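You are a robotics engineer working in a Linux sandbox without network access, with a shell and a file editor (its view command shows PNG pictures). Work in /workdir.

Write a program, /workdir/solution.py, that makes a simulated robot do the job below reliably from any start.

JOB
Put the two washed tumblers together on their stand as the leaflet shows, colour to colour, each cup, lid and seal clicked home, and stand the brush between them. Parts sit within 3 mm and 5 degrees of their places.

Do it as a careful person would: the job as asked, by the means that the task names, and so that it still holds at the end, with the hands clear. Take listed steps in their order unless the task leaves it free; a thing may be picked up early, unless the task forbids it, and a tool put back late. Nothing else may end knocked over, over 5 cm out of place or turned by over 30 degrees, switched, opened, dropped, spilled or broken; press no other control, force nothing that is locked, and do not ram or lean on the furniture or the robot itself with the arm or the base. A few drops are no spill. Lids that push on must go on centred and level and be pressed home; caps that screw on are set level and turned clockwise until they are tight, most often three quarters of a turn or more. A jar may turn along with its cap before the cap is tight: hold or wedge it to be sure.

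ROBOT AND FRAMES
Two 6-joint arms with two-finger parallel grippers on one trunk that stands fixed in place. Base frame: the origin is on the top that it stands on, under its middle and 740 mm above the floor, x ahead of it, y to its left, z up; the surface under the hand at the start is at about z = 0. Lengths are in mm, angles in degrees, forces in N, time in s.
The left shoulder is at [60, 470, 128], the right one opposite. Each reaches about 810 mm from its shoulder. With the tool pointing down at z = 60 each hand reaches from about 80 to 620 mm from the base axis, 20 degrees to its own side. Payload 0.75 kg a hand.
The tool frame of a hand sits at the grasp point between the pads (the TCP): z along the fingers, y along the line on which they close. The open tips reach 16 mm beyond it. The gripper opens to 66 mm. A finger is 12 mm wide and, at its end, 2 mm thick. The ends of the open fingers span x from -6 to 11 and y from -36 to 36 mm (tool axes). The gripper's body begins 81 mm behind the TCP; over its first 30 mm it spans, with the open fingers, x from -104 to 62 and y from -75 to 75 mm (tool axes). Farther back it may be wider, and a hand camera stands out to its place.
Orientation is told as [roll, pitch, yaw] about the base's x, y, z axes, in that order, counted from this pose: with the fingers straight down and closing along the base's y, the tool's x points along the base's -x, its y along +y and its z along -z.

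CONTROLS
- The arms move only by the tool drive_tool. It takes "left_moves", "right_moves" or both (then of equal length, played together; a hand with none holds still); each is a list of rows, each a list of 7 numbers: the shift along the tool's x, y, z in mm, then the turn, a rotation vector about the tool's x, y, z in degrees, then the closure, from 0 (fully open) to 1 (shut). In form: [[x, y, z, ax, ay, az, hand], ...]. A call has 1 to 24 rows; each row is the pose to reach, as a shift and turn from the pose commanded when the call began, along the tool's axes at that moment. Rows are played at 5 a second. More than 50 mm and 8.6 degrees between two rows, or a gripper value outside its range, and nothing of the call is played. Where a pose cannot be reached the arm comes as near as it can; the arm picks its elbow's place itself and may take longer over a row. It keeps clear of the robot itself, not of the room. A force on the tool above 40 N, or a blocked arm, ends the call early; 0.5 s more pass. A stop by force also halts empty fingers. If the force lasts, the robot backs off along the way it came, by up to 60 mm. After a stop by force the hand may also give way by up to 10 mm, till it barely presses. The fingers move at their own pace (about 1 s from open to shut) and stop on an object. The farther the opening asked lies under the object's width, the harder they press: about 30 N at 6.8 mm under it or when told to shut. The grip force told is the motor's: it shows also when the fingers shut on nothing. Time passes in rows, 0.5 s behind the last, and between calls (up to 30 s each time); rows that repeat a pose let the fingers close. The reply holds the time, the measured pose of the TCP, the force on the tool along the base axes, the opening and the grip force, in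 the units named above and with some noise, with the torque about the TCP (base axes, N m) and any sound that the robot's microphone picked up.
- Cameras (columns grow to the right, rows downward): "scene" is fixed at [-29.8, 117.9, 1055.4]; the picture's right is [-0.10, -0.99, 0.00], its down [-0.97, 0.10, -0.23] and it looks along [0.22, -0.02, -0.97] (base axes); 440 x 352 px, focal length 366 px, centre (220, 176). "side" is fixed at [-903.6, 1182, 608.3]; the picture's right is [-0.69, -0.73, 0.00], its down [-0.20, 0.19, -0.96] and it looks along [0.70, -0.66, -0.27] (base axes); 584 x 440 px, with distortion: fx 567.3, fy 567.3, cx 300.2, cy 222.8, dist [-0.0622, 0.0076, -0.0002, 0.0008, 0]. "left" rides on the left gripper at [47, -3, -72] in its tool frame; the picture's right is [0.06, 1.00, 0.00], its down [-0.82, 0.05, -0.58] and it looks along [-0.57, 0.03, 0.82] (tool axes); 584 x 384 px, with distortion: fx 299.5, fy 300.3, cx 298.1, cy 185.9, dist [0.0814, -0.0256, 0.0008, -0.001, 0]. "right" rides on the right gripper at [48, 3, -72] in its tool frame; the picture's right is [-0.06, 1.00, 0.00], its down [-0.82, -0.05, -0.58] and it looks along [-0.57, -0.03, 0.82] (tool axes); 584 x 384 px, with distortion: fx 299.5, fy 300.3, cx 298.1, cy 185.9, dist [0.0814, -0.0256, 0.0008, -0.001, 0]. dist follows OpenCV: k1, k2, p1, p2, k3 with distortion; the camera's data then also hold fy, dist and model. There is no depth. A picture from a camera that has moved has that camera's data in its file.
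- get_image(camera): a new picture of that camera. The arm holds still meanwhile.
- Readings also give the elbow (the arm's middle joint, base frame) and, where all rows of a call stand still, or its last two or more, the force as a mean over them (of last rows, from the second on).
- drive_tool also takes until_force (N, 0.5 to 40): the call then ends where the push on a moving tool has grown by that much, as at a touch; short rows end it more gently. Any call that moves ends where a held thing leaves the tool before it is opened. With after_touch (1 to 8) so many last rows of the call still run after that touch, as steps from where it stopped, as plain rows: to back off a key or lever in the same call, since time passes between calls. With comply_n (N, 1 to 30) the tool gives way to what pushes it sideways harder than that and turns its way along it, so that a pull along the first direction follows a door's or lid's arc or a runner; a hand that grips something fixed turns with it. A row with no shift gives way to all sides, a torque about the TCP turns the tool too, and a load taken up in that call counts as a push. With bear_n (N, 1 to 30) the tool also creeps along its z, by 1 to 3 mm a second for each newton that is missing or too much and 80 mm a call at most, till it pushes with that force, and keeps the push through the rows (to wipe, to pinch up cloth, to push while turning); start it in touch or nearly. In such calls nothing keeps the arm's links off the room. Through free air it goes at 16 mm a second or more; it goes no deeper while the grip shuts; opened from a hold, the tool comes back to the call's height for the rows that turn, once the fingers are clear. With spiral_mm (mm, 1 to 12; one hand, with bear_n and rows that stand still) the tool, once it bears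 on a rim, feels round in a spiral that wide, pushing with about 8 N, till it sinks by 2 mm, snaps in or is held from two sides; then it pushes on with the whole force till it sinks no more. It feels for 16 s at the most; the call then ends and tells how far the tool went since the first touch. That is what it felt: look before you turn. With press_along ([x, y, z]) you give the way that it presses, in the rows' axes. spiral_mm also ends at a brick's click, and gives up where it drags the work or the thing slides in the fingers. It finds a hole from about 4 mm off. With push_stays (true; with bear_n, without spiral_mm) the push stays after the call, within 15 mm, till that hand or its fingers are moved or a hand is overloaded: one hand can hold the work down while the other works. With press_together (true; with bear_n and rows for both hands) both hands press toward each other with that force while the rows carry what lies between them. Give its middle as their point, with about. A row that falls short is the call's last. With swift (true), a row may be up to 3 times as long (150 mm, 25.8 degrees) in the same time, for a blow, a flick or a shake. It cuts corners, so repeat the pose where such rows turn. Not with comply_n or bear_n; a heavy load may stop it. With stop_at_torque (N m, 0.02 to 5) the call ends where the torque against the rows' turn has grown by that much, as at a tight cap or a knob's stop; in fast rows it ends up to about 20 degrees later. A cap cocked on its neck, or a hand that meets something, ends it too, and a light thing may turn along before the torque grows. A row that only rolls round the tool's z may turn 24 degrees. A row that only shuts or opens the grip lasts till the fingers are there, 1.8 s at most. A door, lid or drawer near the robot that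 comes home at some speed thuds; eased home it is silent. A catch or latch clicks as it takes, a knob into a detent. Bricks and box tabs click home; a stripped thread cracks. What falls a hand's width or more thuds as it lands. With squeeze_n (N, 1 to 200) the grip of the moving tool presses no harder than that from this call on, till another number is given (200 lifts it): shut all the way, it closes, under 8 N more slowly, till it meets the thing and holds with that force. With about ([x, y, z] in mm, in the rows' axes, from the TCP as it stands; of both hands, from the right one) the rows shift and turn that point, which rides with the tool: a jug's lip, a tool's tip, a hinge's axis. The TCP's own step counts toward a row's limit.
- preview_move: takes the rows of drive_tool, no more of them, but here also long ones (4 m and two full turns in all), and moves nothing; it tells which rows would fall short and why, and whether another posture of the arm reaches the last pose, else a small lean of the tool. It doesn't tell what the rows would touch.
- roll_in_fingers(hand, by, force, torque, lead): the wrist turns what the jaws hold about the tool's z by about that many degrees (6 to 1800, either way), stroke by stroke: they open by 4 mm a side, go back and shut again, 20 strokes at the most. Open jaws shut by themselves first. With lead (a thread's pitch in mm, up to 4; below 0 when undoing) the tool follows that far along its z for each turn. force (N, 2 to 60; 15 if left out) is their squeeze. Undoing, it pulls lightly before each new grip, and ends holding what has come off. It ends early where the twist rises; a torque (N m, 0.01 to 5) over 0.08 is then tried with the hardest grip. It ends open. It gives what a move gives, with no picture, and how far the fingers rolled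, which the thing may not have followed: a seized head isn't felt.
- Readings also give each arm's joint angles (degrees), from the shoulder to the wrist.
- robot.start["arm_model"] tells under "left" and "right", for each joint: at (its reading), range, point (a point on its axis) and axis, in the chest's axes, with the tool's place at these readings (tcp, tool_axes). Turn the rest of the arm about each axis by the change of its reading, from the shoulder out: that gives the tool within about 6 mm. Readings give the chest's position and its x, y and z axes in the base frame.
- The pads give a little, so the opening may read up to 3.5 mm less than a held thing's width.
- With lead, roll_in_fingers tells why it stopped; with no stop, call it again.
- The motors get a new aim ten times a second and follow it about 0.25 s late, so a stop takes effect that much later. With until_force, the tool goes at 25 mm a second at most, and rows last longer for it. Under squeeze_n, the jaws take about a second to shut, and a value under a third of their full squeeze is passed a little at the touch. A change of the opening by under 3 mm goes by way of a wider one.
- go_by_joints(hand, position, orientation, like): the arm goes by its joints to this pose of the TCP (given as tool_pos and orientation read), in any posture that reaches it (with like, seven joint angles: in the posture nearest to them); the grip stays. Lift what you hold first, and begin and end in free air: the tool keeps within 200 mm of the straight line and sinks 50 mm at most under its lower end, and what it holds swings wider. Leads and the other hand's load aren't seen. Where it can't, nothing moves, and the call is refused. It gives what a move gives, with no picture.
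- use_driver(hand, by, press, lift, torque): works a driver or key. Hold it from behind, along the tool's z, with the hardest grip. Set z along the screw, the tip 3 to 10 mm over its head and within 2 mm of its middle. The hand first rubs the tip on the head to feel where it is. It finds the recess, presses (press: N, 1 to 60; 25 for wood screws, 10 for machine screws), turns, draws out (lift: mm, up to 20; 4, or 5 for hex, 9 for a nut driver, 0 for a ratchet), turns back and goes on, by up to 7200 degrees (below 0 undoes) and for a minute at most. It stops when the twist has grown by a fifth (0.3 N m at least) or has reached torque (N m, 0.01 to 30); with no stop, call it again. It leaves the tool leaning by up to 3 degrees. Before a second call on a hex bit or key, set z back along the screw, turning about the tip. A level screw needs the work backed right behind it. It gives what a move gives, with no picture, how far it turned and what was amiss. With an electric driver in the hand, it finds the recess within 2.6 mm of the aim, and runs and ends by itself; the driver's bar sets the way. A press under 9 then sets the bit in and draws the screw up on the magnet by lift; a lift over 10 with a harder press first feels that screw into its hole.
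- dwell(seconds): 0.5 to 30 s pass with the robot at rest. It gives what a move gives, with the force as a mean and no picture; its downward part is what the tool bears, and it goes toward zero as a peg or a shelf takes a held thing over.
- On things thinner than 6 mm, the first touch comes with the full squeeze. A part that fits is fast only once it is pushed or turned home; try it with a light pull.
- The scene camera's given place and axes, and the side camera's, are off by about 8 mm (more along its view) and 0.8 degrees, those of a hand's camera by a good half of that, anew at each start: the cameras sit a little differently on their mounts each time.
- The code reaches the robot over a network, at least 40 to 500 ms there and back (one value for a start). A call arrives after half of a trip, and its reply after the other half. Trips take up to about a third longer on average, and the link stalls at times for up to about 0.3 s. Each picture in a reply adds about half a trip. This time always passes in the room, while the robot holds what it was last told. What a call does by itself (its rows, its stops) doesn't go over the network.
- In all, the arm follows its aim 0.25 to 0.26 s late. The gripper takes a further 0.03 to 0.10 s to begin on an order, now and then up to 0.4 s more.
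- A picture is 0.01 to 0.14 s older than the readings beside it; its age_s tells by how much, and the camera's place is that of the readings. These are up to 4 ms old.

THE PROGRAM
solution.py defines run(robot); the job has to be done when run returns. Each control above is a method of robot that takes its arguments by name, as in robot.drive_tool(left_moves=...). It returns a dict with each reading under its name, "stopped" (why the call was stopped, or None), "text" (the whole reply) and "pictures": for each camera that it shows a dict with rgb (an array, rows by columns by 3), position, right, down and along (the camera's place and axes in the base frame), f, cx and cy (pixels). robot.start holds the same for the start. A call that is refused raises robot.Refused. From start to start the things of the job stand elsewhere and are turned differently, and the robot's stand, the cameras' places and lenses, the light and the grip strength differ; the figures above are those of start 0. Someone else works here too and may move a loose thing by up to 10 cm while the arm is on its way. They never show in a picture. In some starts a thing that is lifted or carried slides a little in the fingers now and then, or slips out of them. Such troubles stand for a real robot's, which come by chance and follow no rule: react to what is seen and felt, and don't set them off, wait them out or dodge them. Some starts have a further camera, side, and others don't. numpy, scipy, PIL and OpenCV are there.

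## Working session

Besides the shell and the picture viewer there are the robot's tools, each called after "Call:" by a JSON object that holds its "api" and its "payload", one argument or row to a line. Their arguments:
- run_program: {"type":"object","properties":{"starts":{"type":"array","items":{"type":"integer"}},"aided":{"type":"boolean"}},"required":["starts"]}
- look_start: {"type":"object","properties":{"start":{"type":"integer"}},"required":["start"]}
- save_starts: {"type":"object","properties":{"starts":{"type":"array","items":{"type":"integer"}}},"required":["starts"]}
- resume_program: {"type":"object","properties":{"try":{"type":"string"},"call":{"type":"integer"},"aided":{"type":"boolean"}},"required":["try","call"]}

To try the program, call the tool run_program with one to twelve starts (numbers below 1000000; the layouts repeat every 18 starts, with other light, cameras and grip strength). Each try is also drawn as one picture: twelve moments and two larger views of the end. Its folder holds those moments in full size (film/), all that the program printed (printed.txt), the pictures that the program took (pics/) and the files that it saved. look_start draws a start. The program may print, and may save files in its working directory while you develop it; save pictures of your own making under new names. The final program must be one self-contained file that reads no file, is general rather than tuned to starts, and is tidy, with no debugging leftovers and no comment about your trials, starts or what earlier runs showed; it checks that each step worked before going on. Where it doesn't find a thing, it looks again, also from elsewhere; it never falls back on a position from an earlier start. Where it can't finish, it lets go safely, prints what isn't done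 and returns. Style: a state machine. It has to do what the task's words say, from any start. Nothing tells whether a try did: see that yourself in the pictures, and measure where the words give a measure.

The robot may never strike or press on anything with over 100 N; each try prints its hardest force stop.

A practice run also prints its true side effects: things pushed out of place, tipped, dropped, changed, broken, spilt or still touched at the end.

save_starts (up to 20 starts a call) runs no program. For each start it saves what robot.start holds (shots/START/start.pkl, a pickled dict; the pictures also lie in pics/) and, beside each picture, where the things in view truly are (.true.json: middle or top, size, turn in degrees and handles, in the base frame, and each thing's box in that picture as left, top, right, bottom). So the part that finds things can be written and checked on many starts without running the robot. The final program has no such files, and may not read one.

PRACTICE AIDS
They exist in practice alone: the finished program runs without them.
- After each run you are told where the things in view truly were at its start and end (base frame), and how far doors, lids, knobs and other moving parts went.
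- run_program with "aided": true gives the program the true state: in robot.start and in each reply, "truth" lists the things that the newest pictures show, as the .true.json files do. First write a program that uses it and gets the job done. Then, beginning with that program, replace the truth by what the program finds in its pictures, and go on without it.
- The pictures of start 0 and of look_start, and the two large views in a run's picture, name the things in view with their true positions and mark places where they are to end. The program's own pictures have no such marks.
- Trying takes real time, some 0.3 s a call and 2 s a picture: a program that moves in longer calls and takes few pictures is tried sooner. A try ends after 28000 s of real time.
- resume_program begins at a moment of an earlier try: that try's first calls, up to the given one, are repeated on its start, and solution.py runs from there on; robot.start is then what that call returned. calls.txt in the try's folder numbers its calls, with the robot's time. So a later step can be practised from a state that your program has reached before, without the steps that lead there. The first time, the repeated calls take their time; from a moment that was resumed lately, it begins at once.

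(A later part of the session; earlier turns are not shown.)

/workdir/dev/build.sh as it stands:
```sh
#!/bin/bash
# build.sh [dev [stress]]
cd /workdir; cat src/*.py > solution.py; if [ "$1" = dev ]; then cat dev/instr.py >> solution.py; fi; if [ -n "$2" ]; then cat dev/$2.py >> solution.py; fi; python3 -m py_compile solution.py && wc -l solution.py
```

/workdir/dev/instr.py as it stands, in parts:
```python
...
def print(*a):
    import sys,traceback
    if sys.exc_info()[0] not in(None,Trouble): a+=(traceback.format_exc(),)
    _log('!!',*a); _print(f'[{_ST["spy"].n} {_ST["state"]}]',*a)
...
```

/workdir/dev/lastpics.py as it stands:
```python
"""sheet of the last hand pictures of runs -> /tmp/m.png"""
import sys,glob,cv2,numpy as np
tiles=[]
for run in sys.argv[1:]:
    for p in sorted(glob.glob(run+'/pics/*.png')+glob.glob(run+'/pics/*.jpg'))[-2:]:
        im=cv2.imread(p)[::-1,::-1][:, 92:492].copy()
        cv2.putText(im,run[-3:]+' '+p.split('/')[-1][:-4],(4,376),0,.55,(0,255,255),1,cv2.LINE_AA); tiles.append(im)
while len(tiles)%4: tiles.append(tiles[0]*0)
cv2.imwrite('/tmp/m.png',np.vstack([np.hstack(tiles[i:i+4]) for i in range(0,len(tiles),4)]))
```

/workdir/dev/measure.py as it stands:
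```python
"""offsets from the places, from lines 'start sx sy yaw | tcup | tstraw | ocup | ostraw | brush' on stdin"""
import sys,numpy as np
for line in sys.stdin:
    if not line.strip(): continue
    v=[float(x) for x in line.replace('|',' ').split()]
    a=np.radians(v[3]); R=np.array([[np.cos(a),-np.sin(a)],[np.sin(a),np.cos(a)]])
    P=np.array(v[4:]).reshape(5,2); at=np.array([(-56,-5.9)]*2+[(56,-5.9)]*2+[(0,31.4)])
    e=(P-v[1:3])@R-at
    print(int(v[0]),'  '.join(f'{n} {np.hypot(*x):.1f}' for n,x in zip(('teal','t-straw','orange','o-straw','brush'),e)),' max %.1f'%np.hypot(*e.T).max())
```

View /tmp/m1.png

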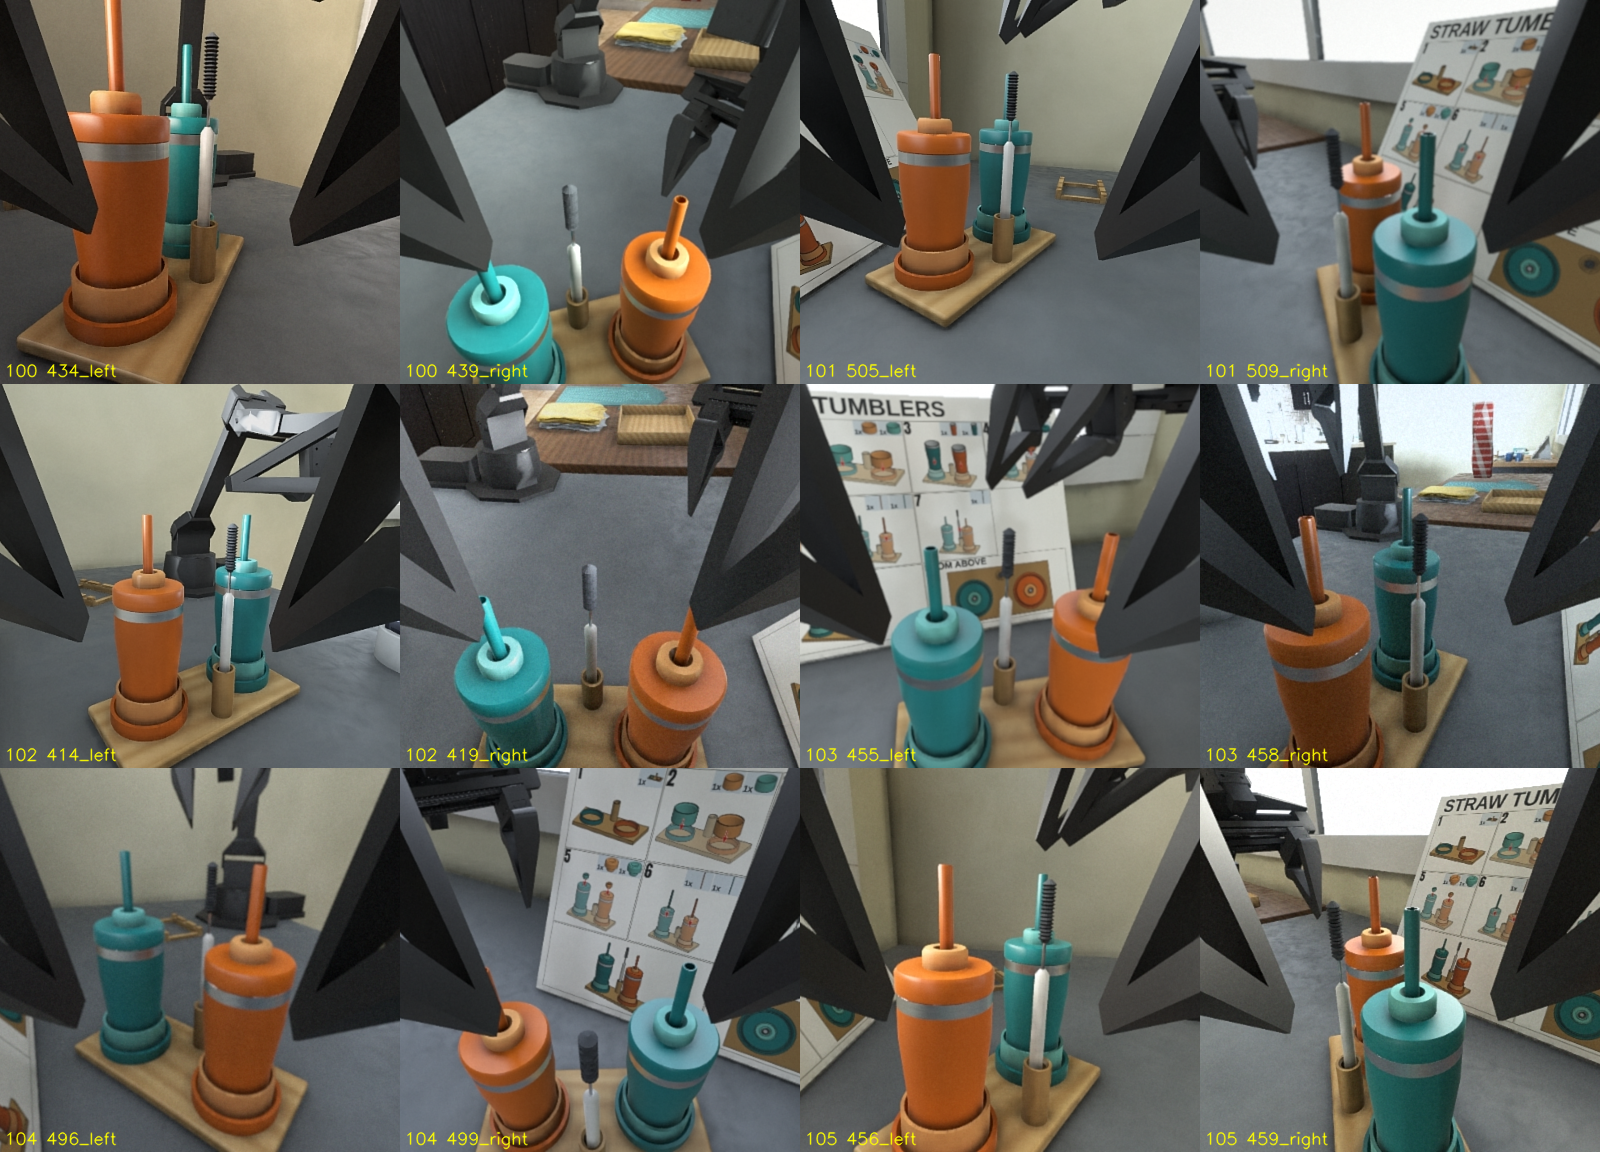

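View /tmp/m2.png

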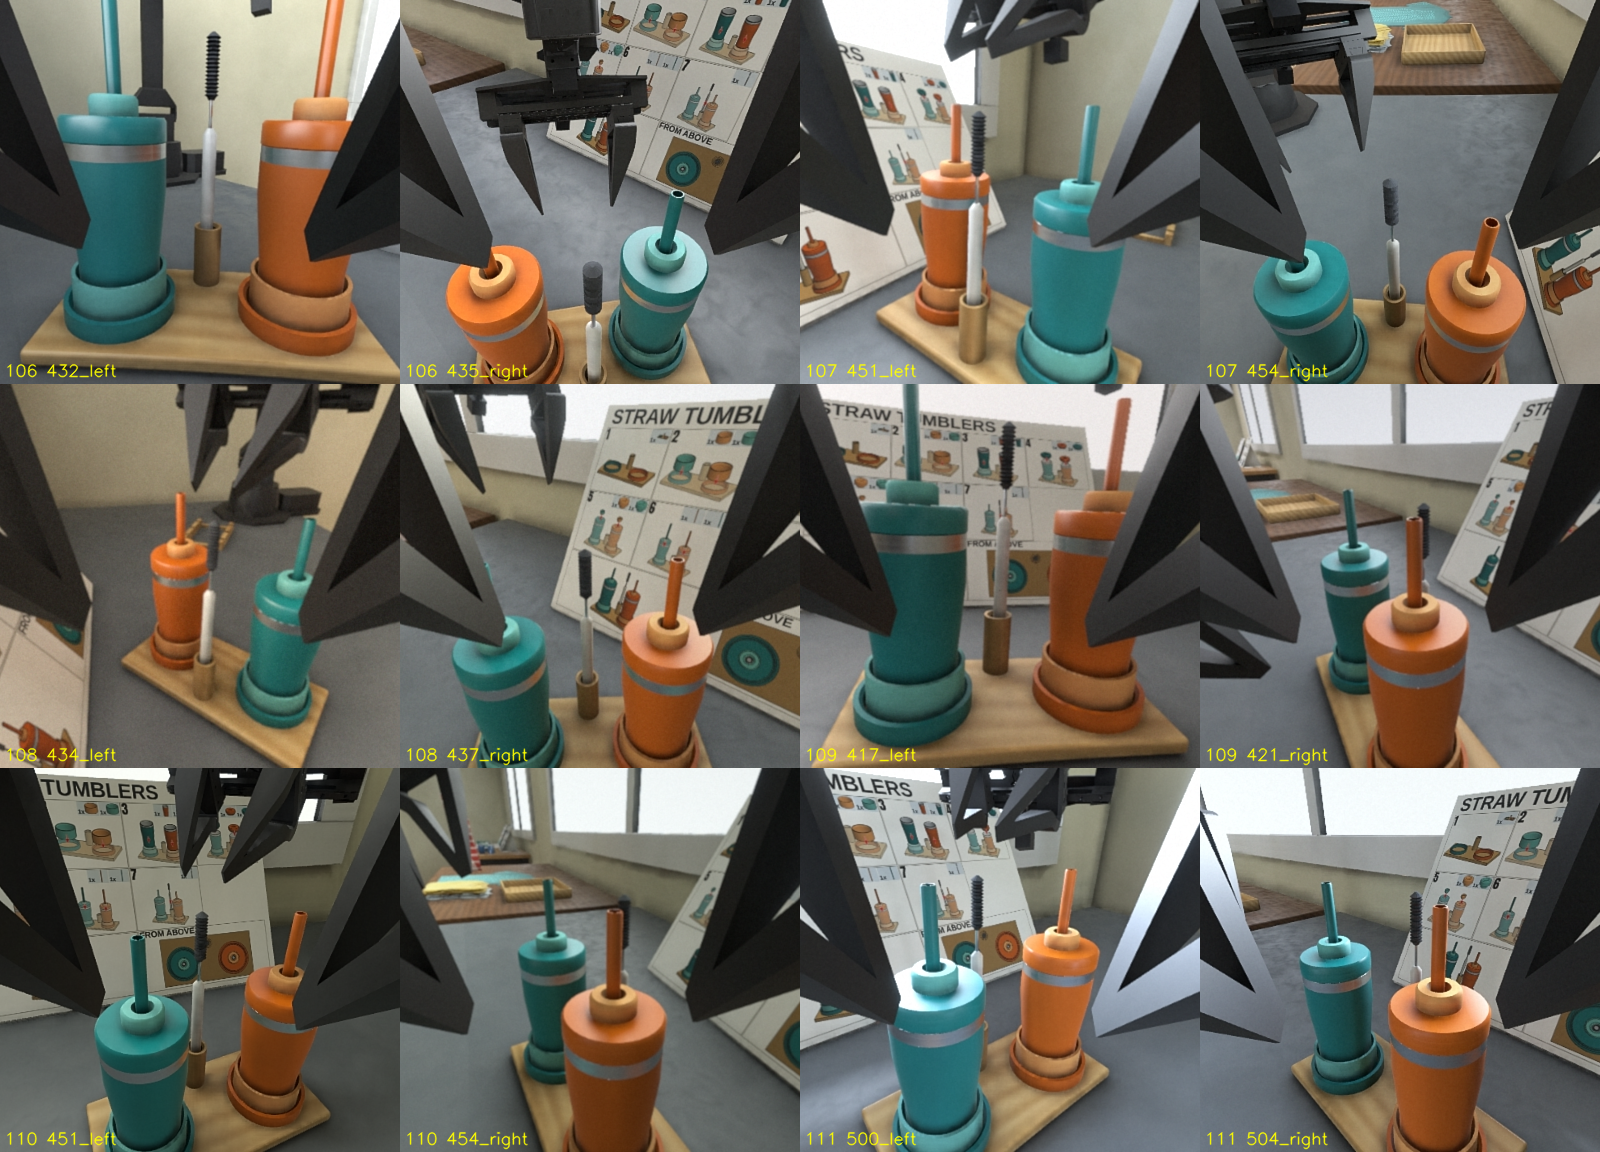

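```bash
cd /workdir && tail -48 runs/031_start108/calls.txt | tr '\n' ';'; echo; ls runs/031_start108/pics | grep png | tail -14 | tr '\n' ' '; echo; cat dev/instr.py; cat dev/resume.sh; python3 - <<'E'
import glob,cv2,numpy as np
ps=sorted(glob.glob('/workdir/runs/031_start108/pics/*.png'))[-12:]
t=[]
for p in ps:
    im=cv2.imread(p)[::-1,::-1][:,92:492].copy(); cv2.putText(im,p.split('/')[-1][:-4],(4,376),0,.55,(0,255,255),1,cv2.LINE_AA); t.append(im)
cv2.imwrite('/tmp/m.png',np.vstack([np.hstack(t[i:i+4]) for i in range(0,12,4)]))
E
```

```text
351 517.1 s drive_tool;352 518.5 s drive_tool;353 519.5 s drive_tool;354 520.6 s drive_tool;355 521.6 s drive_tool;356 523.1 s drive_tool;357 524.7 s drive_tool;358 524.8 s get_image;359 525.5 s get_image;360 532.1 s drive_tool;361 533.7 s drive_tool;362 533.9 s get_image;363 535.4 s drive_tool;364 536.6 s drive_tool;365 538.1 s drive_tool;366 539.5 s drive_tool;367 543.8 s drive_tool;368 549.9 s drive_tool;369 552.3 s drive_tool;370 555.9 s drive_tool;371 556.0 s get_image;372 556.9 s get_image;373 558.4 s drive_tool;374 563.2 s drive_tool;375 563.3 s get_image;376 564.0 s get_image;377 565.3 s drive_tool;378 566.4 s drive_tool;379 567.8 s drive_tool;380 568.8 s drive_tool;381 569.9 s drive_tool;382 570.7 s drive_tool;383 572.2 s drive_tool;384 572.3 s get_image;385 574.5 s drive_tool;386 575.6 s drive_tool;387 576.4 s drive_tool;388 577.4 s drive_tool;389 578.9 s drive_tool;390 580.5 s drive_tool;391 580.6 s get_image;392 581.2 s get_image;393 583.1 s get_image;394 588.0 s drive_tool;395 589.4 s drive_tool;396 589.5 s get_image;397 594.6 s drive_tool;398 598.6 s drive_tool;
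378_right.png 388_left.png 397_left.png 398_right.png 401_right.png 411_left.png 412_right.png 415_left.png 416_right.png 425_left.png 432_left.png 433_right.png 434_left.png 437_right.png 


# ======== dev instrumentation ========
import pickle,time,io,os,zlib
np.set_printoptions(precision=2,suppress=True,linewidth=200)
TRUTH={'stand':'tumbler stand','leaflet':'leaflet','brush':'straw brush'}
for _c in COLOURS:
    for _k,_n in dict(boot='silicone boot',cup='tumbler',lid='tumbler lid',seal='straw seal',straw='straw').items(): TRUTH[f'{_c} {_k}']=f'{_c} {_n}'
_NS=globals()
class _P(pickle.Pickler):
    def persistent_id(s,o):
        if isinstance(o,type) and _NS.get(o.__name__) is o and o.__module__==_NS['__name__']: return ('cls',o.__name__)
        if isinstance(o,_Spy): return ('robot',)
class _Spy:
    def __init__(s,robot): s._r=robot; s.start=robot.start; s.Refused=robot.Refused; s.n=0; s.clock=0; s.truth={}; s.log=[]; s.note(robot.start)
    def note(s,r):
        s.clock=r.get('clock',s.clock)
        if 'truth' in r:
            t=r['truth']; s.truth={x['name']:x for x in (t['things'] if isinstance(t,dict) else t)}
    def __getattr__(s,k):
        f=getattr(s._r,k)
        def g(**kw):
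            s.n+=1; r=f(**kw); s.note(r); s.log.append((s.n,k,kw,{a:b for a,b in r.items() if a!='pictures'}))
            if k!='get_image':
                side='left' if 'left_moves' in kw or kw.get('hand')=='left' else 'right'; job=s.job; ex=''
                if job.part and TRUTH[job.part.name] in s.truth:
                    t=s.truth[TRUTH[job.part.name]]; ex=f"true {[int(v) for v in t['centre']]} t{t['tilt']}"
                    if job.arm and job.arm.held and job.arm.side==side and _ST['state'] in('aim','insert','release'):
                        ex+=f' rel {_rel(job,s)}'
                if _ST['state'] in LOUD or r['stopped'] or r.get('heard'):
                    _log(f'      #{s.n} t{s.clock:.0f} {side[0]} z{r[side+"_tool_pos"][2]:.1f} F{r[side+"_contact_force"]} w{r[side+"_grip_width"]} {ex} {r["stopped"] or ""} {str(r.get("heard","")).upper()}')
            elif r.get('heard'): _log('      HEARD in picture',r['heard'])
            return r
        return g
_ST={'n':0,'state':''}
_F=open('log.txt','w')
_print=print
def _log(*a): _print(*a,file=_F,flush=True)
def print(*a):
    import sys,traceback
    if sys.exc_info()[0] not in(None,Trouble): a+=(traceback.format_exc(),)
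    _log('!!',*a); _print(f'[{_ST["spy"].n} {_ST["state"]}]',*a)
def _bottom(t,h):
    return np.array(t['centre'])
def _rel(job,spy):
    """true middle of the part relative to its true place"""
    p=job.part; sup=job.planner.support(p); a,b=spy.truth.get(TRUTH[p.name]),spy.truth.get(TRUTH[sup.name])
    if not(a and b): return ''
    if sup.kind=='stand': at=np.array(b['centre'])*[1,1,0]+turn(2,b['yaw'])@(RING_AT[p.colour] if p.colour else TUBE_AT)
    else: at=np.array(b['centre'])+UP*(HANDLING[p.kind].seat-sup.shape.height/2)
    return np.round(np.array(a['centre'])-UP*p.shape.height/2-at).astype(int).tolist()
def _snap(job,name,extra=None):
    b=io.BytesIO(); _P(b).dump((job,extra)); open(name,'wb').write(zlib.compress(b.getvalue(),1))
def overlay(scene,arm,data,fits,scale=1,label=''):
    im=cv2.resize(data['rgb'][::-1,::-1,::-1],None,fx=scale,fy=scale,interpolation=cv2.INTER_CUBIC).copy(); view=scene.view(arm); W=arm.lens.size-1
    cs,_=cv2.findContours(view.mask[::-1,::-1].copy(),cv2.RETR_LIST,cv2.CHAIN_APPROX_SIMPLE); cv2.drawContours(im,[(c*scale).astype(np.int32) for c in cs],-1,(90,90,0),1)
    for t in scene.things:
        if not t.known: continue
        pts,_,_,sh=view.edges(t,t.frame())
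        if not len(pts): continue
        u=(W-arm.lens.project(apply(inverse(view.camera)@t.frame(),pts))+.5)*scale-.5; f=fits.get(t); col=(255,0,255) if f else (0,0,255) if t.missed else (0,255,255)
        for p in u: cv2.circle(im,tuple(np.round(p*16).astype(int).tolist()),8,col,-1,cv2.LINE_AA,4)
        cv2.putText(im,t.kind[:3]+(f' {f.edge*100:.0f}/{f.paint*100:.0f}/{f.shown*100:.0f}' if f else ''),tuple(np.clip(u.min(0)-[0,3],[0,10],None).astype(int).tolist()),0,.38,(0,255,0),1,cv2.LINE_AA)
    if scene.leaflet.frame is not None:
        f=apply(inverse(view.camera),scene.leaflet.face()[[0,1,3,2]])
        for a,b in zip(f,np.roll(f,1,0)):
            P=np.linspace(a,b,40); P=P[P[:,2]>30]
            for p in (W-arm.lens.project(P))*scale: cv2.circle(im,tuple(np.clip(p,-99,9999).astype(int).tolist()),1,(255,255,0),-1)
    cv2.putText(im,label,(4,im.shape[0]-5),0,.45,(0,255,255),1,cv2.LINE_AA)
    return im
def _short(t): return t.colour[:1]+t.kind[:3]
def run(robot):
    spy=_ST['spy']=_Spy(robot); job=spy.job=Job(spy); st=_ST; t00=time.process_time(); first=dict(spy.truth)
    shoot,study,survey=Scene.shoot,Scene.study,Scene.survey
    def myshoot(scene,arm,data=None):
        shot=shoot(scene,arm,data); st['n']+=1; shot.n=st['n']
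        _snap(job,f'look_{shot.n:03d}.pkz',(arm.side,shot.data,(),{},spy.truth)); return shot
    def mystudy(scene,shot,*a):
        t0=time.process_time(); fits=study(scene,shot,*a); dt=time.process_time()-t0; n=shot.n; arm=shot.arm
        cv2.imwrite(f'ov_{n:03d}.jpg',overlay(scene,arm,shot.data,fits,1,f'{n} {arm.side} {st["state"]} {job.part.name if job.part else ""}'),[1,92])
        out=[]
        for t in scene.things:
            if t in fits or (t.known and t.missed):
                e=np.round(t.middle()-spy.truth[TRUTH[t.name]]['centre']).astype(int).tolist() if TRUTH[t.name] in spy.truth else ''
                out.append(f'{_short(t)}:'+(f'{fits[t].score*100:.0f}' if t in fits else 'MISS')+str(e).replace(' ',''))
        if out or st['state']!='survey': _log(f'    look {n} {arm.side} {dt:.1f}s',' '.join(out))
        return fits
    Scene.shoot,Scene.study=myshoot,mystudy
    add=Hunt.add
    def myadd(h,shot):
        t0=time.process_time(); add(h,shot); tr=spy.truth.get(TRUTH[h.part.name]); st_=spy.truth.get('tumbler stand'); out=[]; best=h.best()
        for l in h.leads[:3]+([best] if best and not any(best is l for l in h.leads[:3]) else []):
            out.append(f"{'*' if l is best else ''}{np.round(h.middle(l)).astype(int).tolist()} t{angle_between(l.frame[:3,2],UP):.0f}{'p' if l.propped else ''} s{l.support:.0f} c{l.clear}{'' if h.possible(l) else ' X'}")
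        _log(f'    HUNT {shot.n} {shot.arm.side} {time.process_time()-t0:.0f}s true {tr and [round(v) for v in tr["centre"]]} t{tr and tr["tilt"]} |',' | '.join(out))
    Hunt.add=myadd
    adopt=Hunt.adopt
    def myadopt(h,lead):
        adopt(h,lead); t=h.part; scene=h.scene; tr=spy.truth.get(TRUTH[t.name]); st_=spy.truth.get('tumbler stand')
        for shot in h.shots[-3:]:
            scene.recall(shot); cv2.imwrite(f'ov_{shot.n:03d}.jpg',overlay(scene,shot.arm,shot.data,{},1,f'{shot.n} {shot.arm.side} hunt {t.name}'),[1,92])
        e=tr and st_ and f"err {np.round(t.middle()-tr['centre']-(scene.stand.middle()-st_['centre'])*[1,1,0])} true z{tr['centre'][2]} t{tr['tilt']}"
        _log(f'    ADOPTED {t.name} at {np.round(t.middle())} tilt {angle_between(t.frame()[:3,2],UP):.0f} {e}')
    Hunt.adopt=myadopt
    def wrap(name):
        f=getattr(Job,name)
        def g(s):
            st['state']=name; ex=''
            if name=='approach': ex=f'{s.arm.side} lean {s.plan.lean} tips {s.plan.tips} cost {s.plan.cost:.0f} spot {None if s.plan.spot is None else s.plan.spot[:2,3]}'
            if name in('release','insert') and s.arm.held:
                fr=s.arm.frame()@s.part.local; ex=f"est {fr[:3,3]-s.destination()[0][:3,3]} axis {np.degrees(fr[:2,2])} true {_rel(s,spy)}"
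            if name in('lift','tighten'): ex=f"pad off {apply(s.arm.frame(),PAD)-apply(s.pick_frames()[0],PAD)}"
            if name=='choose' and s.part and s.planner.seated(s.part): ex=f'true {_rel(s,spy)} home {s.part in s.home} doubted {[p.name for p in s.doubted]}'
            _log(f'  [{spy.n} t{spy.clock:.0f}] {name} {s.part.name if s.part else ""} {ex}')
            return f(s)
        g.__name__=name; setattr(Job,name,g)
    for name in STATES:
        if hasattr(Job,name): wrap(name)
    try: job.run()
    finally:
        pickle.dump(spy.log,open('log.pkl','wb')); _snap(job,'end.pkz'); print('cpu',round(time.process_time()-t00),'clock',spy.clock,'looks',st['n'])
STATES='survey choose search hunt prepare approach grasp tighten straighten lift carry aim insert release check recover withdraw let_go inspect finish'.split()
LOUD=('insert','grasp','release','tighten','aim','lift','straighten')
#!/bin/bash
# resume.sh RUN LOOK [STATE]: dev build that goes on from a snapshot; then resume_program at that look's call
cd /workdir; dev/build.sh dev
python3 - "$@" >> solution.py <<'PY'
import sys,base64
run,n=sys.argv[1],int(sys.argv[2]); state=sys.argv[3] if len(sys.argv)>3 else 'choose'
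print(f'''
import base64
_B={base64.b64encode(open(f'/workdir/runs/{run}/look_{n:03d}.pkz','rb').read())!r}
def _init(s,robot):
    class U(pickle.Unpickler):
        def persistent_load(u,p): return _NS[p[1]] if p[0]=='cls' else robot
    s.__dict__.update(U(io.BytesIO(zlib.decompress(base64.b64decode(_B)))).load()[0].__dict__)
Job.__init__=_init
Job.survey=lambda s:s.{state}
''')
PY
```

View /tmp/m.png

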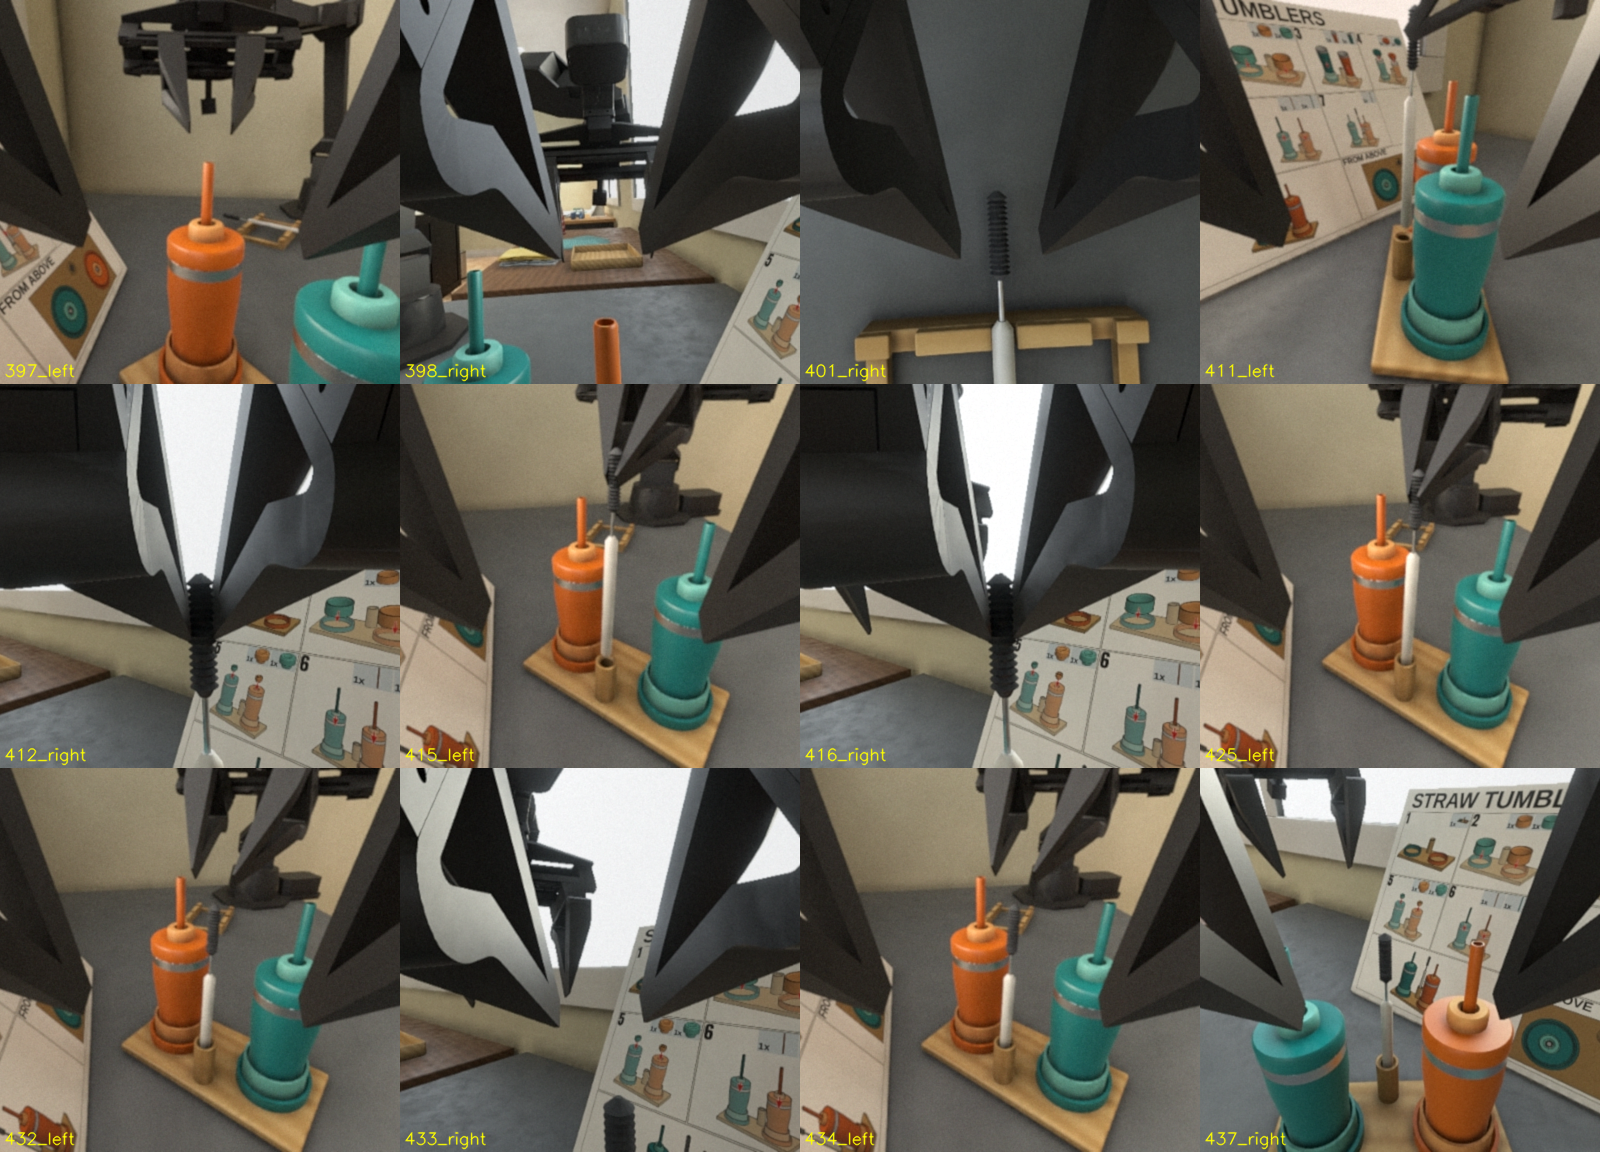

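```bash
cd /workdir && cat > solution.py <<'E'
def run(robot):
    def show(tag, r):
        t = r.get('truth'); t = t['things'] if isinstance(t, dict) else t
        print(tag, r['clock'], [(x['name'], x['centre'], x['tilt'], x['yaw']) for x in t or [] if x['name'] in ('straw brush', 'tumbler stand')])
    show('start', robot.start)
    print({k: robot.start[k] for k in robot.start if k.startswith('right_')})
    for i in range(3):
        show('pic', robot.get_image(camera='left'))
        robot.dwell(seconds=4)
E
```

```text
(no output)
```

Call:
{"api": "resume_program", "payload": {
  "try": "031_start108",
  "call": 390,
  "aided": true
}}

```text
start 108: the program crashed; ended at 581 s after 1 calls; force stops 0; side effects: none; picture: runs/032_start108/film.png
truly, at the start (base frame, mm): tumbler stand middle [353.0, 73.0, 29.0], turned -50.0 degrees; teal silicone boot middle [298.0, -89.0, 15.0], turned -76.0 degrees; teal straw middle [210.0, -365.0, 18.0], turned -122.0 degrees; orange silicone boot middle [132.0, 203.0, 15.0], turned -135.0 degrees; orange straw middle [257.0, -291.0, 18.0], turned -122.0 degrees; straw brush middle [250.0, -338.0, 19.0], turned -122.0 degrees; teal tumbler middle [428.0, 236.0, 53.0], turned -112.0 degrees; teal tumbler lid middle [247.0, 300.0, 11.0], turned -123.0 degrees; teal straw seal middle [336.0, 431.0, 10.0], turned -68.0 degrees; orange tumbler middle [494.0, 338.0, 53.0], turned 115.0 degrees; orange tumbler lid middle [430.0, -142.0, 11.0], turned -68.0 degrees; orange straw seal middle [354.0, -186.0, 10.0], turned -101.0 degrees; leaflet middle [583.0, 48.0, 133.0], turned -90.0 degrees; straw rest middle [233.0, -328.0, 10.0], turned -122.0 degrees
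truly, at the end (base frame, mm): tumbler stand middle [353.0, 73.0, 29.0], turned -50.0 degrees; teal silicone boot middle [313.0, 112.0, 27.0], turned -68.0 degrees; teal straw middle [312.0, 113.0, 106.0], turned -15.0 degrees; orange silicone boot middle [383.0, 26.0, 27.0], turned -120.0 degrees; orange straw middle [384.0, 25.0, 106.0], turned 15.0 degrees; straw brush middle [375.0, 90.0, 99.0], turned -62.0 degrees; teal tumbler middle [313.0, 112.0, 69.0], turned -135.0 degrees; teal tumbler lid middle [313.0, 112.0, 123.0], turned -142.0 degrees; teal straw seal middle [313.0, 112.0, 136.0], turned -127.0 degrees; orange tumbler middle [383.0, 26.0, 69.0], turned 60.0 degrees; orange tumbler lid middle [383.0, 26.0, 123.0], turned -53.0 degrees; orange straw seal middle [383.0, 26.0, 136.0], turned -81.0 degrees; leaflet middle [583.0, 48.0, 133.0], turned -90.0 degrees
start 580.5 [('tumbler stand', [353.0, 73.0, 29.0], 0, -50.0), ('straw brush', [375.0, 90.0, 99.0], 3, -62.0)]
{'right_tool_pos': [365.9, 92.8, 226.3], 'right_orientation': [6.6, -54.8, 39.4], 'right_contact_force': [0.6, 0.6, -0.8], 'right_ft_torque': [0.07, -0.02, 0.02], 'right_grip_width': 28.3, 'right_gripper_force': 0.0, 'right_joint angles': [66.2, 26.0, 0.0, 69.9, -28.2, 33.8, 39.6], 'right_elbow': [134.8, -301.1, 371.9]}
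Traceback (most recent call last):
  File "solution.py", line 8, in run
    show('pic', robot.get_image(camera='left'))
    ~~~~^^^^^^^^^^^^^^^^^^^^^^^^^^^^^^^^^^^^^^^
  File "solution.py", line 4, in show
    print(tag, r['clock'], [(x['name'], x['centre'], x['tilt'], x['yaw']) for x in t or [] if x['name'] in ('straw brush', 'tumbler stand')])
               ~^^^^^^^^^
KeyError: 'clock'
```

```bash
cd /workdir && dev/build.sh dev && cat dev/load.py && cat dev/ed.py
```

```text
2468 solution.py
"""exec the src files in one namespace, plus debugging helpers"""
import glob,pickle,json,sys,time,os
for _f in sorted(glob.glob('/workdir/src/*.py')): exec(compile(open(_f).read(),_f,'exec'))
np.set_printoptions(precision=2,suppress=True,linewidth=170)
TRUTH={'stand':'tumbler stand','leaflet':'leaflet','brush':'straw brush'}
for c in COLOURS:
    for k,n in dict(boot='silicone boot',cup='tumbler',lid='tumbler lid',seal='straw seal',straw='straw').items(): TRUTH[f'{c} {k}']=f'{c} {n}'
class Fake:
    def __init__(s,start): s.start=start
def overlay(scene,arm,data,fits,scale=1,label=''):
    im=cv2.resize(data['rgb'][::-1,::-1,::-1],None,fx=scale,fy=scale,interpolation=cv2.INTER_CUBIC).copy(); view=scene.view(arm); W=arm.lens.size-1
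    cs,_=cv2.findContours(view.mask[::-1,::-1].copy(),cv2.RETR_LIST,cv2.CHAIN_APPROX_SIMPLE); cv2.drawContours(im,[(c*scale).astype(np.int32) for c in cs],-1,(90,90,0),1)
    for t in scene.things:
        if not t.known: continue
        pts,_,_,sh=view.edges(t,t.frame())
        if not len(pts): continue
        u=(W-arm.lens.project(apply(inverse(view.camera)@t.frame(),pts))+.5)*scale-.5; f=fits.get(t); col=(255,0,255) if f else (0,0,255) if t.missed else (0,255,255)
        for p in u: cv2.circle(im,tuple(np.round(p*16).astype(int).tolist()),8,col,-1,cv2.LINE_AA,4)
        cv2.putText(im,t.kind[:3]+(f' {f.edge*100:.0f}/{f.paint*100:.0f}/{f.shown*100:.0f}' if f else ''),tuple(np.clip(u.min(0)-[0,3],[0,10],None).astype(int).tolist()),0,.38,(0,255,0),1,cv2.LINE_AA)
    if scene.leaflet.frame is not None:
        f=apply(inverse(view.camera),scene.leaflet.face()[[0,1,3,2]])
        for a,b in zip(f,np.roll(f,1,0)):
            P=np.linspace(a,b,40); P=P[P[:,2]>30]
            for p in (W-arm.lens.project(P))*scale: cv2.circle(im,tuple(np.clip(p,-99,9999).astype(int).tolist()),1,(255,255,0),-1)
    cv2.putText(im,label,(4,im.shape[0]-5),0,.45,(0,255,255),1,cv2.LINE_AA)
    return im
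def sheet(ims,cols,out='/tmp/m.png'):
    ims=ims+[ims[0]*0]*(-len(ims)%cols); cv2.imwrite(out,np.vstack([np.hstack(ims[i:i+cols]) for i in range(0,len(ims),cols)]))
def errors(scene,truth):
    out={}
    for t in scene.things:
        if t.known and TRUTH[t.name] in truth:
            c=truth[TRUTH[t.name]]['centre']; m=apply(t.frame(),[96,0,133]) if t.kind=='leaflet' else t.middle()
            out[t.name+('?' if t.missed else '')]=np.round(m-c,1).tolist()
    if scene.leaflet.frame is not None and 'leaflet' in truth: out['leaflet']=np.round(apply(scene.leaflet.frame,[96,0,133])-truth['leaflet']['centre']).tolist()
    return out
def verbose():
    old=Fit.refine
    def f(s):
        old(s); print('     fit',s.thing.name,np.round(apply(s.result(),s.thing.shape.middle)),'yaw',round(bearing(s.result()[:3,2 if s.thing.kind in RODS else 0])),'e/p/shown %.2f %.2f %.2f'%(s.edge,s.paint,s.shown),'step',s.step); return s
    Fit.refine=f
if os.environ.get('V'): verbose()
import zlib,io
class _U(pickle.Unpickler):
    def persistent_load(s,p): return globals()[p[1]] if p[0]=='cls' else None
def snap(run,n):
    """job, (side,data,args,kwargs,truth)"""
    name=f'look_{n:03d}.pkz' if isinstance(n,int) else n
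    return _U(io.BytesIO(zlib.decompress(open(f'/workdir/runs/{run}/{name}','rb').read()))).load()
def reshape(job):
    sc=job.scene; sc.stand.shape=stand_shape(); sc.stand.fast=sc.stand.stray=False
    for (k,c),t in sc.parts.items(): t.shape=part_shape(k,c); t.fast=getattr(t,"fast",False); t.stray=getattr(t,"stray",False)
    for a in sc.arms.values(): a.fingers.shape=finger_shape(66.)
def zoom(fit,data,z=5,size=(400,400)):
    """crop round a fit: green found edges, red not found"""
    px,nr=fit.outline(); off,found=fit.picture.nearest_edges(px,nr,1.5); c=(px.min(0)+px.max(0))/2
    z=min(z,.9*min(np.array(size)/np.ptp(px,axis=0))); M=np.array([[-z,0,size[0]/2+z*c[0]],[0,-z,size[1]/2+z*c[1]]])
    im=cv2.warpAffine(data['rgb'][...,::-1].copy(),M,size,flags=cv2.INTER_CUBIC); im=(255*(im/255)**.7).astype(np.uint8); blur=np.hypot(.2,.12*fit.scale)
    for p,o,f in zip(px@M[:,:2].T+M[:,2],off,found): cv2.circle(im,tuple(np.round(p*16).astype(int).tolist()),20,(0,255,0) if f and abs(o)<.45+1.2*blur else (0,255,255) if f else (0,0,255),-1,cv2.LINE_AA,4)
    cv2.putText(im,f'{fit.thing.name} e{fit.edge:.2f} p{fit.paint:.2f} s{fit.shown:.2f}',(3,12),0,.45,(255,255,255),1,cv2.LINE_AA)
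    return im
def sub(p,*pairs):
    s=open(p).read()
    for a,b in pairs:
        assert s.count(a)==1,(p,a,s.count(a)); s=s.replace(a,b)
    open(p,'w').write(s)
def between(p,a,b,new):
    s=open(p).read(); i=s.index(a); j=s.index(b,i) if b else len(s); open(p,'w').write(s[:i]+new+s[j:])
```

Call:
{"api": "run_program", "payload": {
  "starts": [108],
  "aided": true
}}

```text
start 108: the program ran to its end; ended at 610 s after 401 calls; force stops 0; side effects: none; picture: runs/033_start108/film.png
truly, at the start (base frame, mm): tumbler stand middle [353.0, 73.0, 29.0], turned -50.0 degrees; teal silicone boot middle [298.0, -89.0, 15.0], turned -76.0 degrees; teal straw middle [210.0, -365.0, 18.0], turned -122.0 degrees; orange silicone boot middle [132.0, 203.0, 15.0], turned -135.0 degrees; orange straw middle [257.0, -291.0, 18.0], turned -122.0 degrees; straw brush middle [250.0, -338.0, 19.0], turned -122.0 degrees; teal tumbler middle [428.0, 236.0, 53.0], turned -112.0 degrees; teal tumbler lid middle [247.0, 300.0, 11.0], turned -123.0 degrees; teal straw seal middle [336.0, 431.0, 10.0], turned -68.0 degrees; orange tumbler middle [494.0, 338.0, 53.0], turned 115.0 degrees; orange tumbler lid middle [430.0, -142.0, 11.0], turned -68.0 degrees; orange straw seal middle [354.0, -186.0, 10.0], turned -101.0 degrees; leaflet middle [583.0, 48.0, 133.0], turned -90.0 degrees; straw rest middle [233.0, -328.0, 10.0], turned -122.0 degrees
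truly, at the end (base frame, mm): tumbler stand middle [353.0, 73.0, 29.0], turned -50.0 degrees; teal silicone boot middle [313.0, 113.0, 27.0], turned -69.0 degrees; teal straw middle [312.0, 114.0, 106.0], turned -14.0 degrees; orange silicone boot middle [383.0, 26.0, 27.0], turned -123.0 degrees; orange straw middle [383.0, 27.0, 106.0], turned 17.0 degrees; straw brush middle [378.0, 93.0, 99.0], turned -63.0 degrees; teal tumbler middle [313.0, 113.0, 69.0], turned -143.0 degrees; teal tumbler lid middle [313.0, 113.0, 123.0], turned -140.0 degrees; teal straw seal middle [313.0, 113.0, 136.0], turned -124.0 degrees; orange tumbler middle [383.0, 26.0, 69.0], turned 90.0 degrees; orange tumbler lid middle [383.0, 26.0, 123.0], turned -43.0 degrees; orange straw seal middle [383.0, 26.0, 136.0], turned -82.0 degrees; straw rest middle [233.0, -328.0, 10.0], turned -123.0 degrees
[401 finish] All parts are in their places.
[401 finish] cpu 94 clock 609.7 looks 97
```

```bash
cd /workdir && cp /tmp/solution_v10_clean.py solution.py && awk '/aim brush/{f=1} f' runs/033_start108/log.txt | cut -c1-170; ls runs | cut -c1-3 | sort | uniq -c | tr '\n' ';'; echo; grep -l "straighten" runs/0*/log.txt | tr '\n' ' '
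```

```text
  [368 t563] aim brush 
    look 89 left 0.4s sta:82[1,-3,5] tboo:74[1,-3,0] oboo:82[1,-4,0] tcup:93[1,-3,0] ocup:94[1,-4,0] tlid:98[1,-3,0] olid:74[1,-4,0] tsea:100[1,-3,0] osea:100[1,-4,0] tst
    look 90 right 0.4s bru:65[2,-4,1]
      #371 t565 r z238.6 F[1.2, 3.8, -0.3] w6.2 true [375, 93, 153] t0 rel [-2, 0, 54]  
      #372 t569 l z219.9 F[-2.9, -0.1, -1.0] w66.0 true [375, 93, 154] t0  
    look 91 left 0.5s sta:85[1,-3,5] tboo:64[2,-3,0] oboo:62[1,-4,0] tcup:84[2,-3,0] ocup:88[1,-4,0] tlid:100[2,-3,0] olid:94[1,-4,0] tsea:100[2,-3,0] osea:100[1,-4,0] ts
    look 92 right 0.4s bru:63[2,-4,1]
      #375 t572 r z228.0 F[-0.7, -0.3, 0.1] w6.2 true [377, 93, 143] t0 rel [0, 0, 44]  
      #376 t574 r z238.9 F[0.6, 0.1, -1.4] w6.2 true [376, 92, 154] t0 rel [-1, -1, 55]  
      #377 t575 r z237.7 F[1.8, 4.8, 0.3] w6.2 true [377, 93, 153] t0 rel [0, 0, 54]  
      #378 t576 r z237.3 F[1.3, 4.1, -0.2] w6.2 true [377, 93, 152] t0 rel [0, 0, 53]  
      #379 t576 r z236.6 F[0.9, 4.3, 0.8] w6.2 true [377, 93, 151] t0 rel [0, 0, 52]  
      #380 t577 r z236.1 F[2.4, 3.9, 0.2] w6.2 true [377, 93, 151] t0 rel [0, 0, 52]  
      #381 t578 r z236.3 F[1.5, 3.3, 0.5] w6.2 true [377, 93, 151] t0 rel [0, 0, 52]  
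      #382 t579 r z233.8 F[1.3, 4.2, 0.6] w6.2 true [376, 92, 149] t0 rel [-1, -1, 50]  
  [382 t579] insert brush est [-0.06 -1.26 50.54] axis [-0.23  0.19] true [-1, -1, 50]
      #383 t580 r z231.9 F[1.4, 3.6, 0.1] w6.2 true [376, 92, 147] t0 rel [-1, -1, 48]  
      #384 t581 r z229.8 F[2.1, 3.6, 0.5] w6.2 true [376, 91, 145] t0 rel [-1, -2, 46]  
      #385 t582 r z222.1 F[-0.8, -1.1, 1.0] w6.2 true [377, 93, 137] t0 rel [0, 0, 38]  
      #386 t583 r z214.5 F[-0.7, -0.5, 0.7] w6.2 true [376, 93, 130] t0 rel [-1, 0, 31]  
    look 93 left 0.5s sta:78[1,-3,5] tboo:67[2,-3,0] oboo:59[1,-4,0] tcup:84[2,-3,0] ocup:84[1,-4,0] tlid:100[2,-3,0] olid:92[1,-4,0] tsea:100[2,-3,0] osea:100[1,-4,0] ts
      #388 t586 r z189.3 F[-0.8, -0.5, 1.1] w6.2 true [376, 93, 105] t1 rel [-1, 0, 6]  
      #389 t586 r z183.5 F[0.1, -0.4, 1.9] w6.2 true [376, 93, 99] t1 rel [-1, 0, 0]  
      #390 t588 r z183.5 F[-0.3, 1.1, 3.4] w6.2 true [377, 94, 99] t1 rel [0, 1, 0]  
  [390 t588] release brush est [2.28 1.46 0.67] axis [-0.66  0.21] true [0, 1, 0]
      #391 t589 r z183.6 F[-0.7, -0.8, 0.6] w6.2 true [377, 94, 99] t1  
      #392 t590 r z183.3 F[-0.7, -0.4, -0.5] w28.3 true [378, 93, 99] t0  
      #393 t592 r z227.7 F[0.0, 0.4, -1.4] w28.3 true [378, 93, 99] t0  
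  [393 t592] check brush 
    look 94 left 0.6s sta:79[1,-3,5] tboo:62[2,-3,0] oboo:68[1,-4,0] tcup:85[2,-3,0] ocup:71[1,-4,0] tlid:100[1,-3,0] olid:90[1,-4,0] tsea:100[1,-3,0] osea:100[1,-4,0] ts
    look 95 right 0.2s 
  [395 t592] choose brush true [1, 0, 0] home True doubted []
  [395 t592] inspect brush 
    look 96 left 0.5s sta:78[1,-3,5] tboo:67[2,-3,0] oboo:68[1,-4,0] tcup:87[2,-3,0] ocup:71[1,-4,0] tlid:100[1,-3,0] olid:90[1,-4,0] tsea:100[1,-3,0] osea:100[1,-4,0] ts
    look 97 right 0.4s sta:82[1,-3,5] tboo:87[2,-3,0] oboo:85[1,-4,0] tcup:82[2,-3,0] ocup:87[1,-4,0] tlid:100[2,-3,0] olid:96[1,-4,0] osea:76[1,-4,0] ostr:78[1,-5,0] bru
  [399 t600] finish brush 
!! All parts are in their places.
!! cpu 94 clock 609.7 looks 97
      1 002;      1 003;      1 004;      1 005;      1 006;      1 007;      1 008;      2 009;      2 010;      1 011;      1 012;      1 013;      1 014;      1 015;      1 016;      1 017;      1 018;      1 019;      1 020;      6 021;     12 022;     12 023;     12 024;     12 025;     12 026;     12 027;      1 028;     12 029;     12 030;     12 031;      1 032;      1 033;
runs/025_start48/log.txt runs/025_start49/log.txt runs/025_start50/log.txt runs/025_start51/log.txt runs/025_start52/log.txt runs/025_start53/log.txt runs/025_start54/log.txt runs/025_start55/log.txt runs/025_start56/log.txt runs/025_start57/log.txt runs/025_start58/log.txt runs/025_start59/log.txt runs/026_start58/log.txt runs/026_start59/log.txt runs/026_start60/log.txt runs/026_start63/log.txt runs/026_start64/log.txt runs/027_start48/log.txt runs/027_start59/log.txt runs/027_start61/log.txt runs/027_start65/log.txt runs/027_start67/log.txt runs/027_start68/log.txt runs/027_start70/log.txt runs/027_start71/log.txt runs/029_start73/log.txt runs/029_start75/log.txt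 runs/030_start88/log.txt 
```

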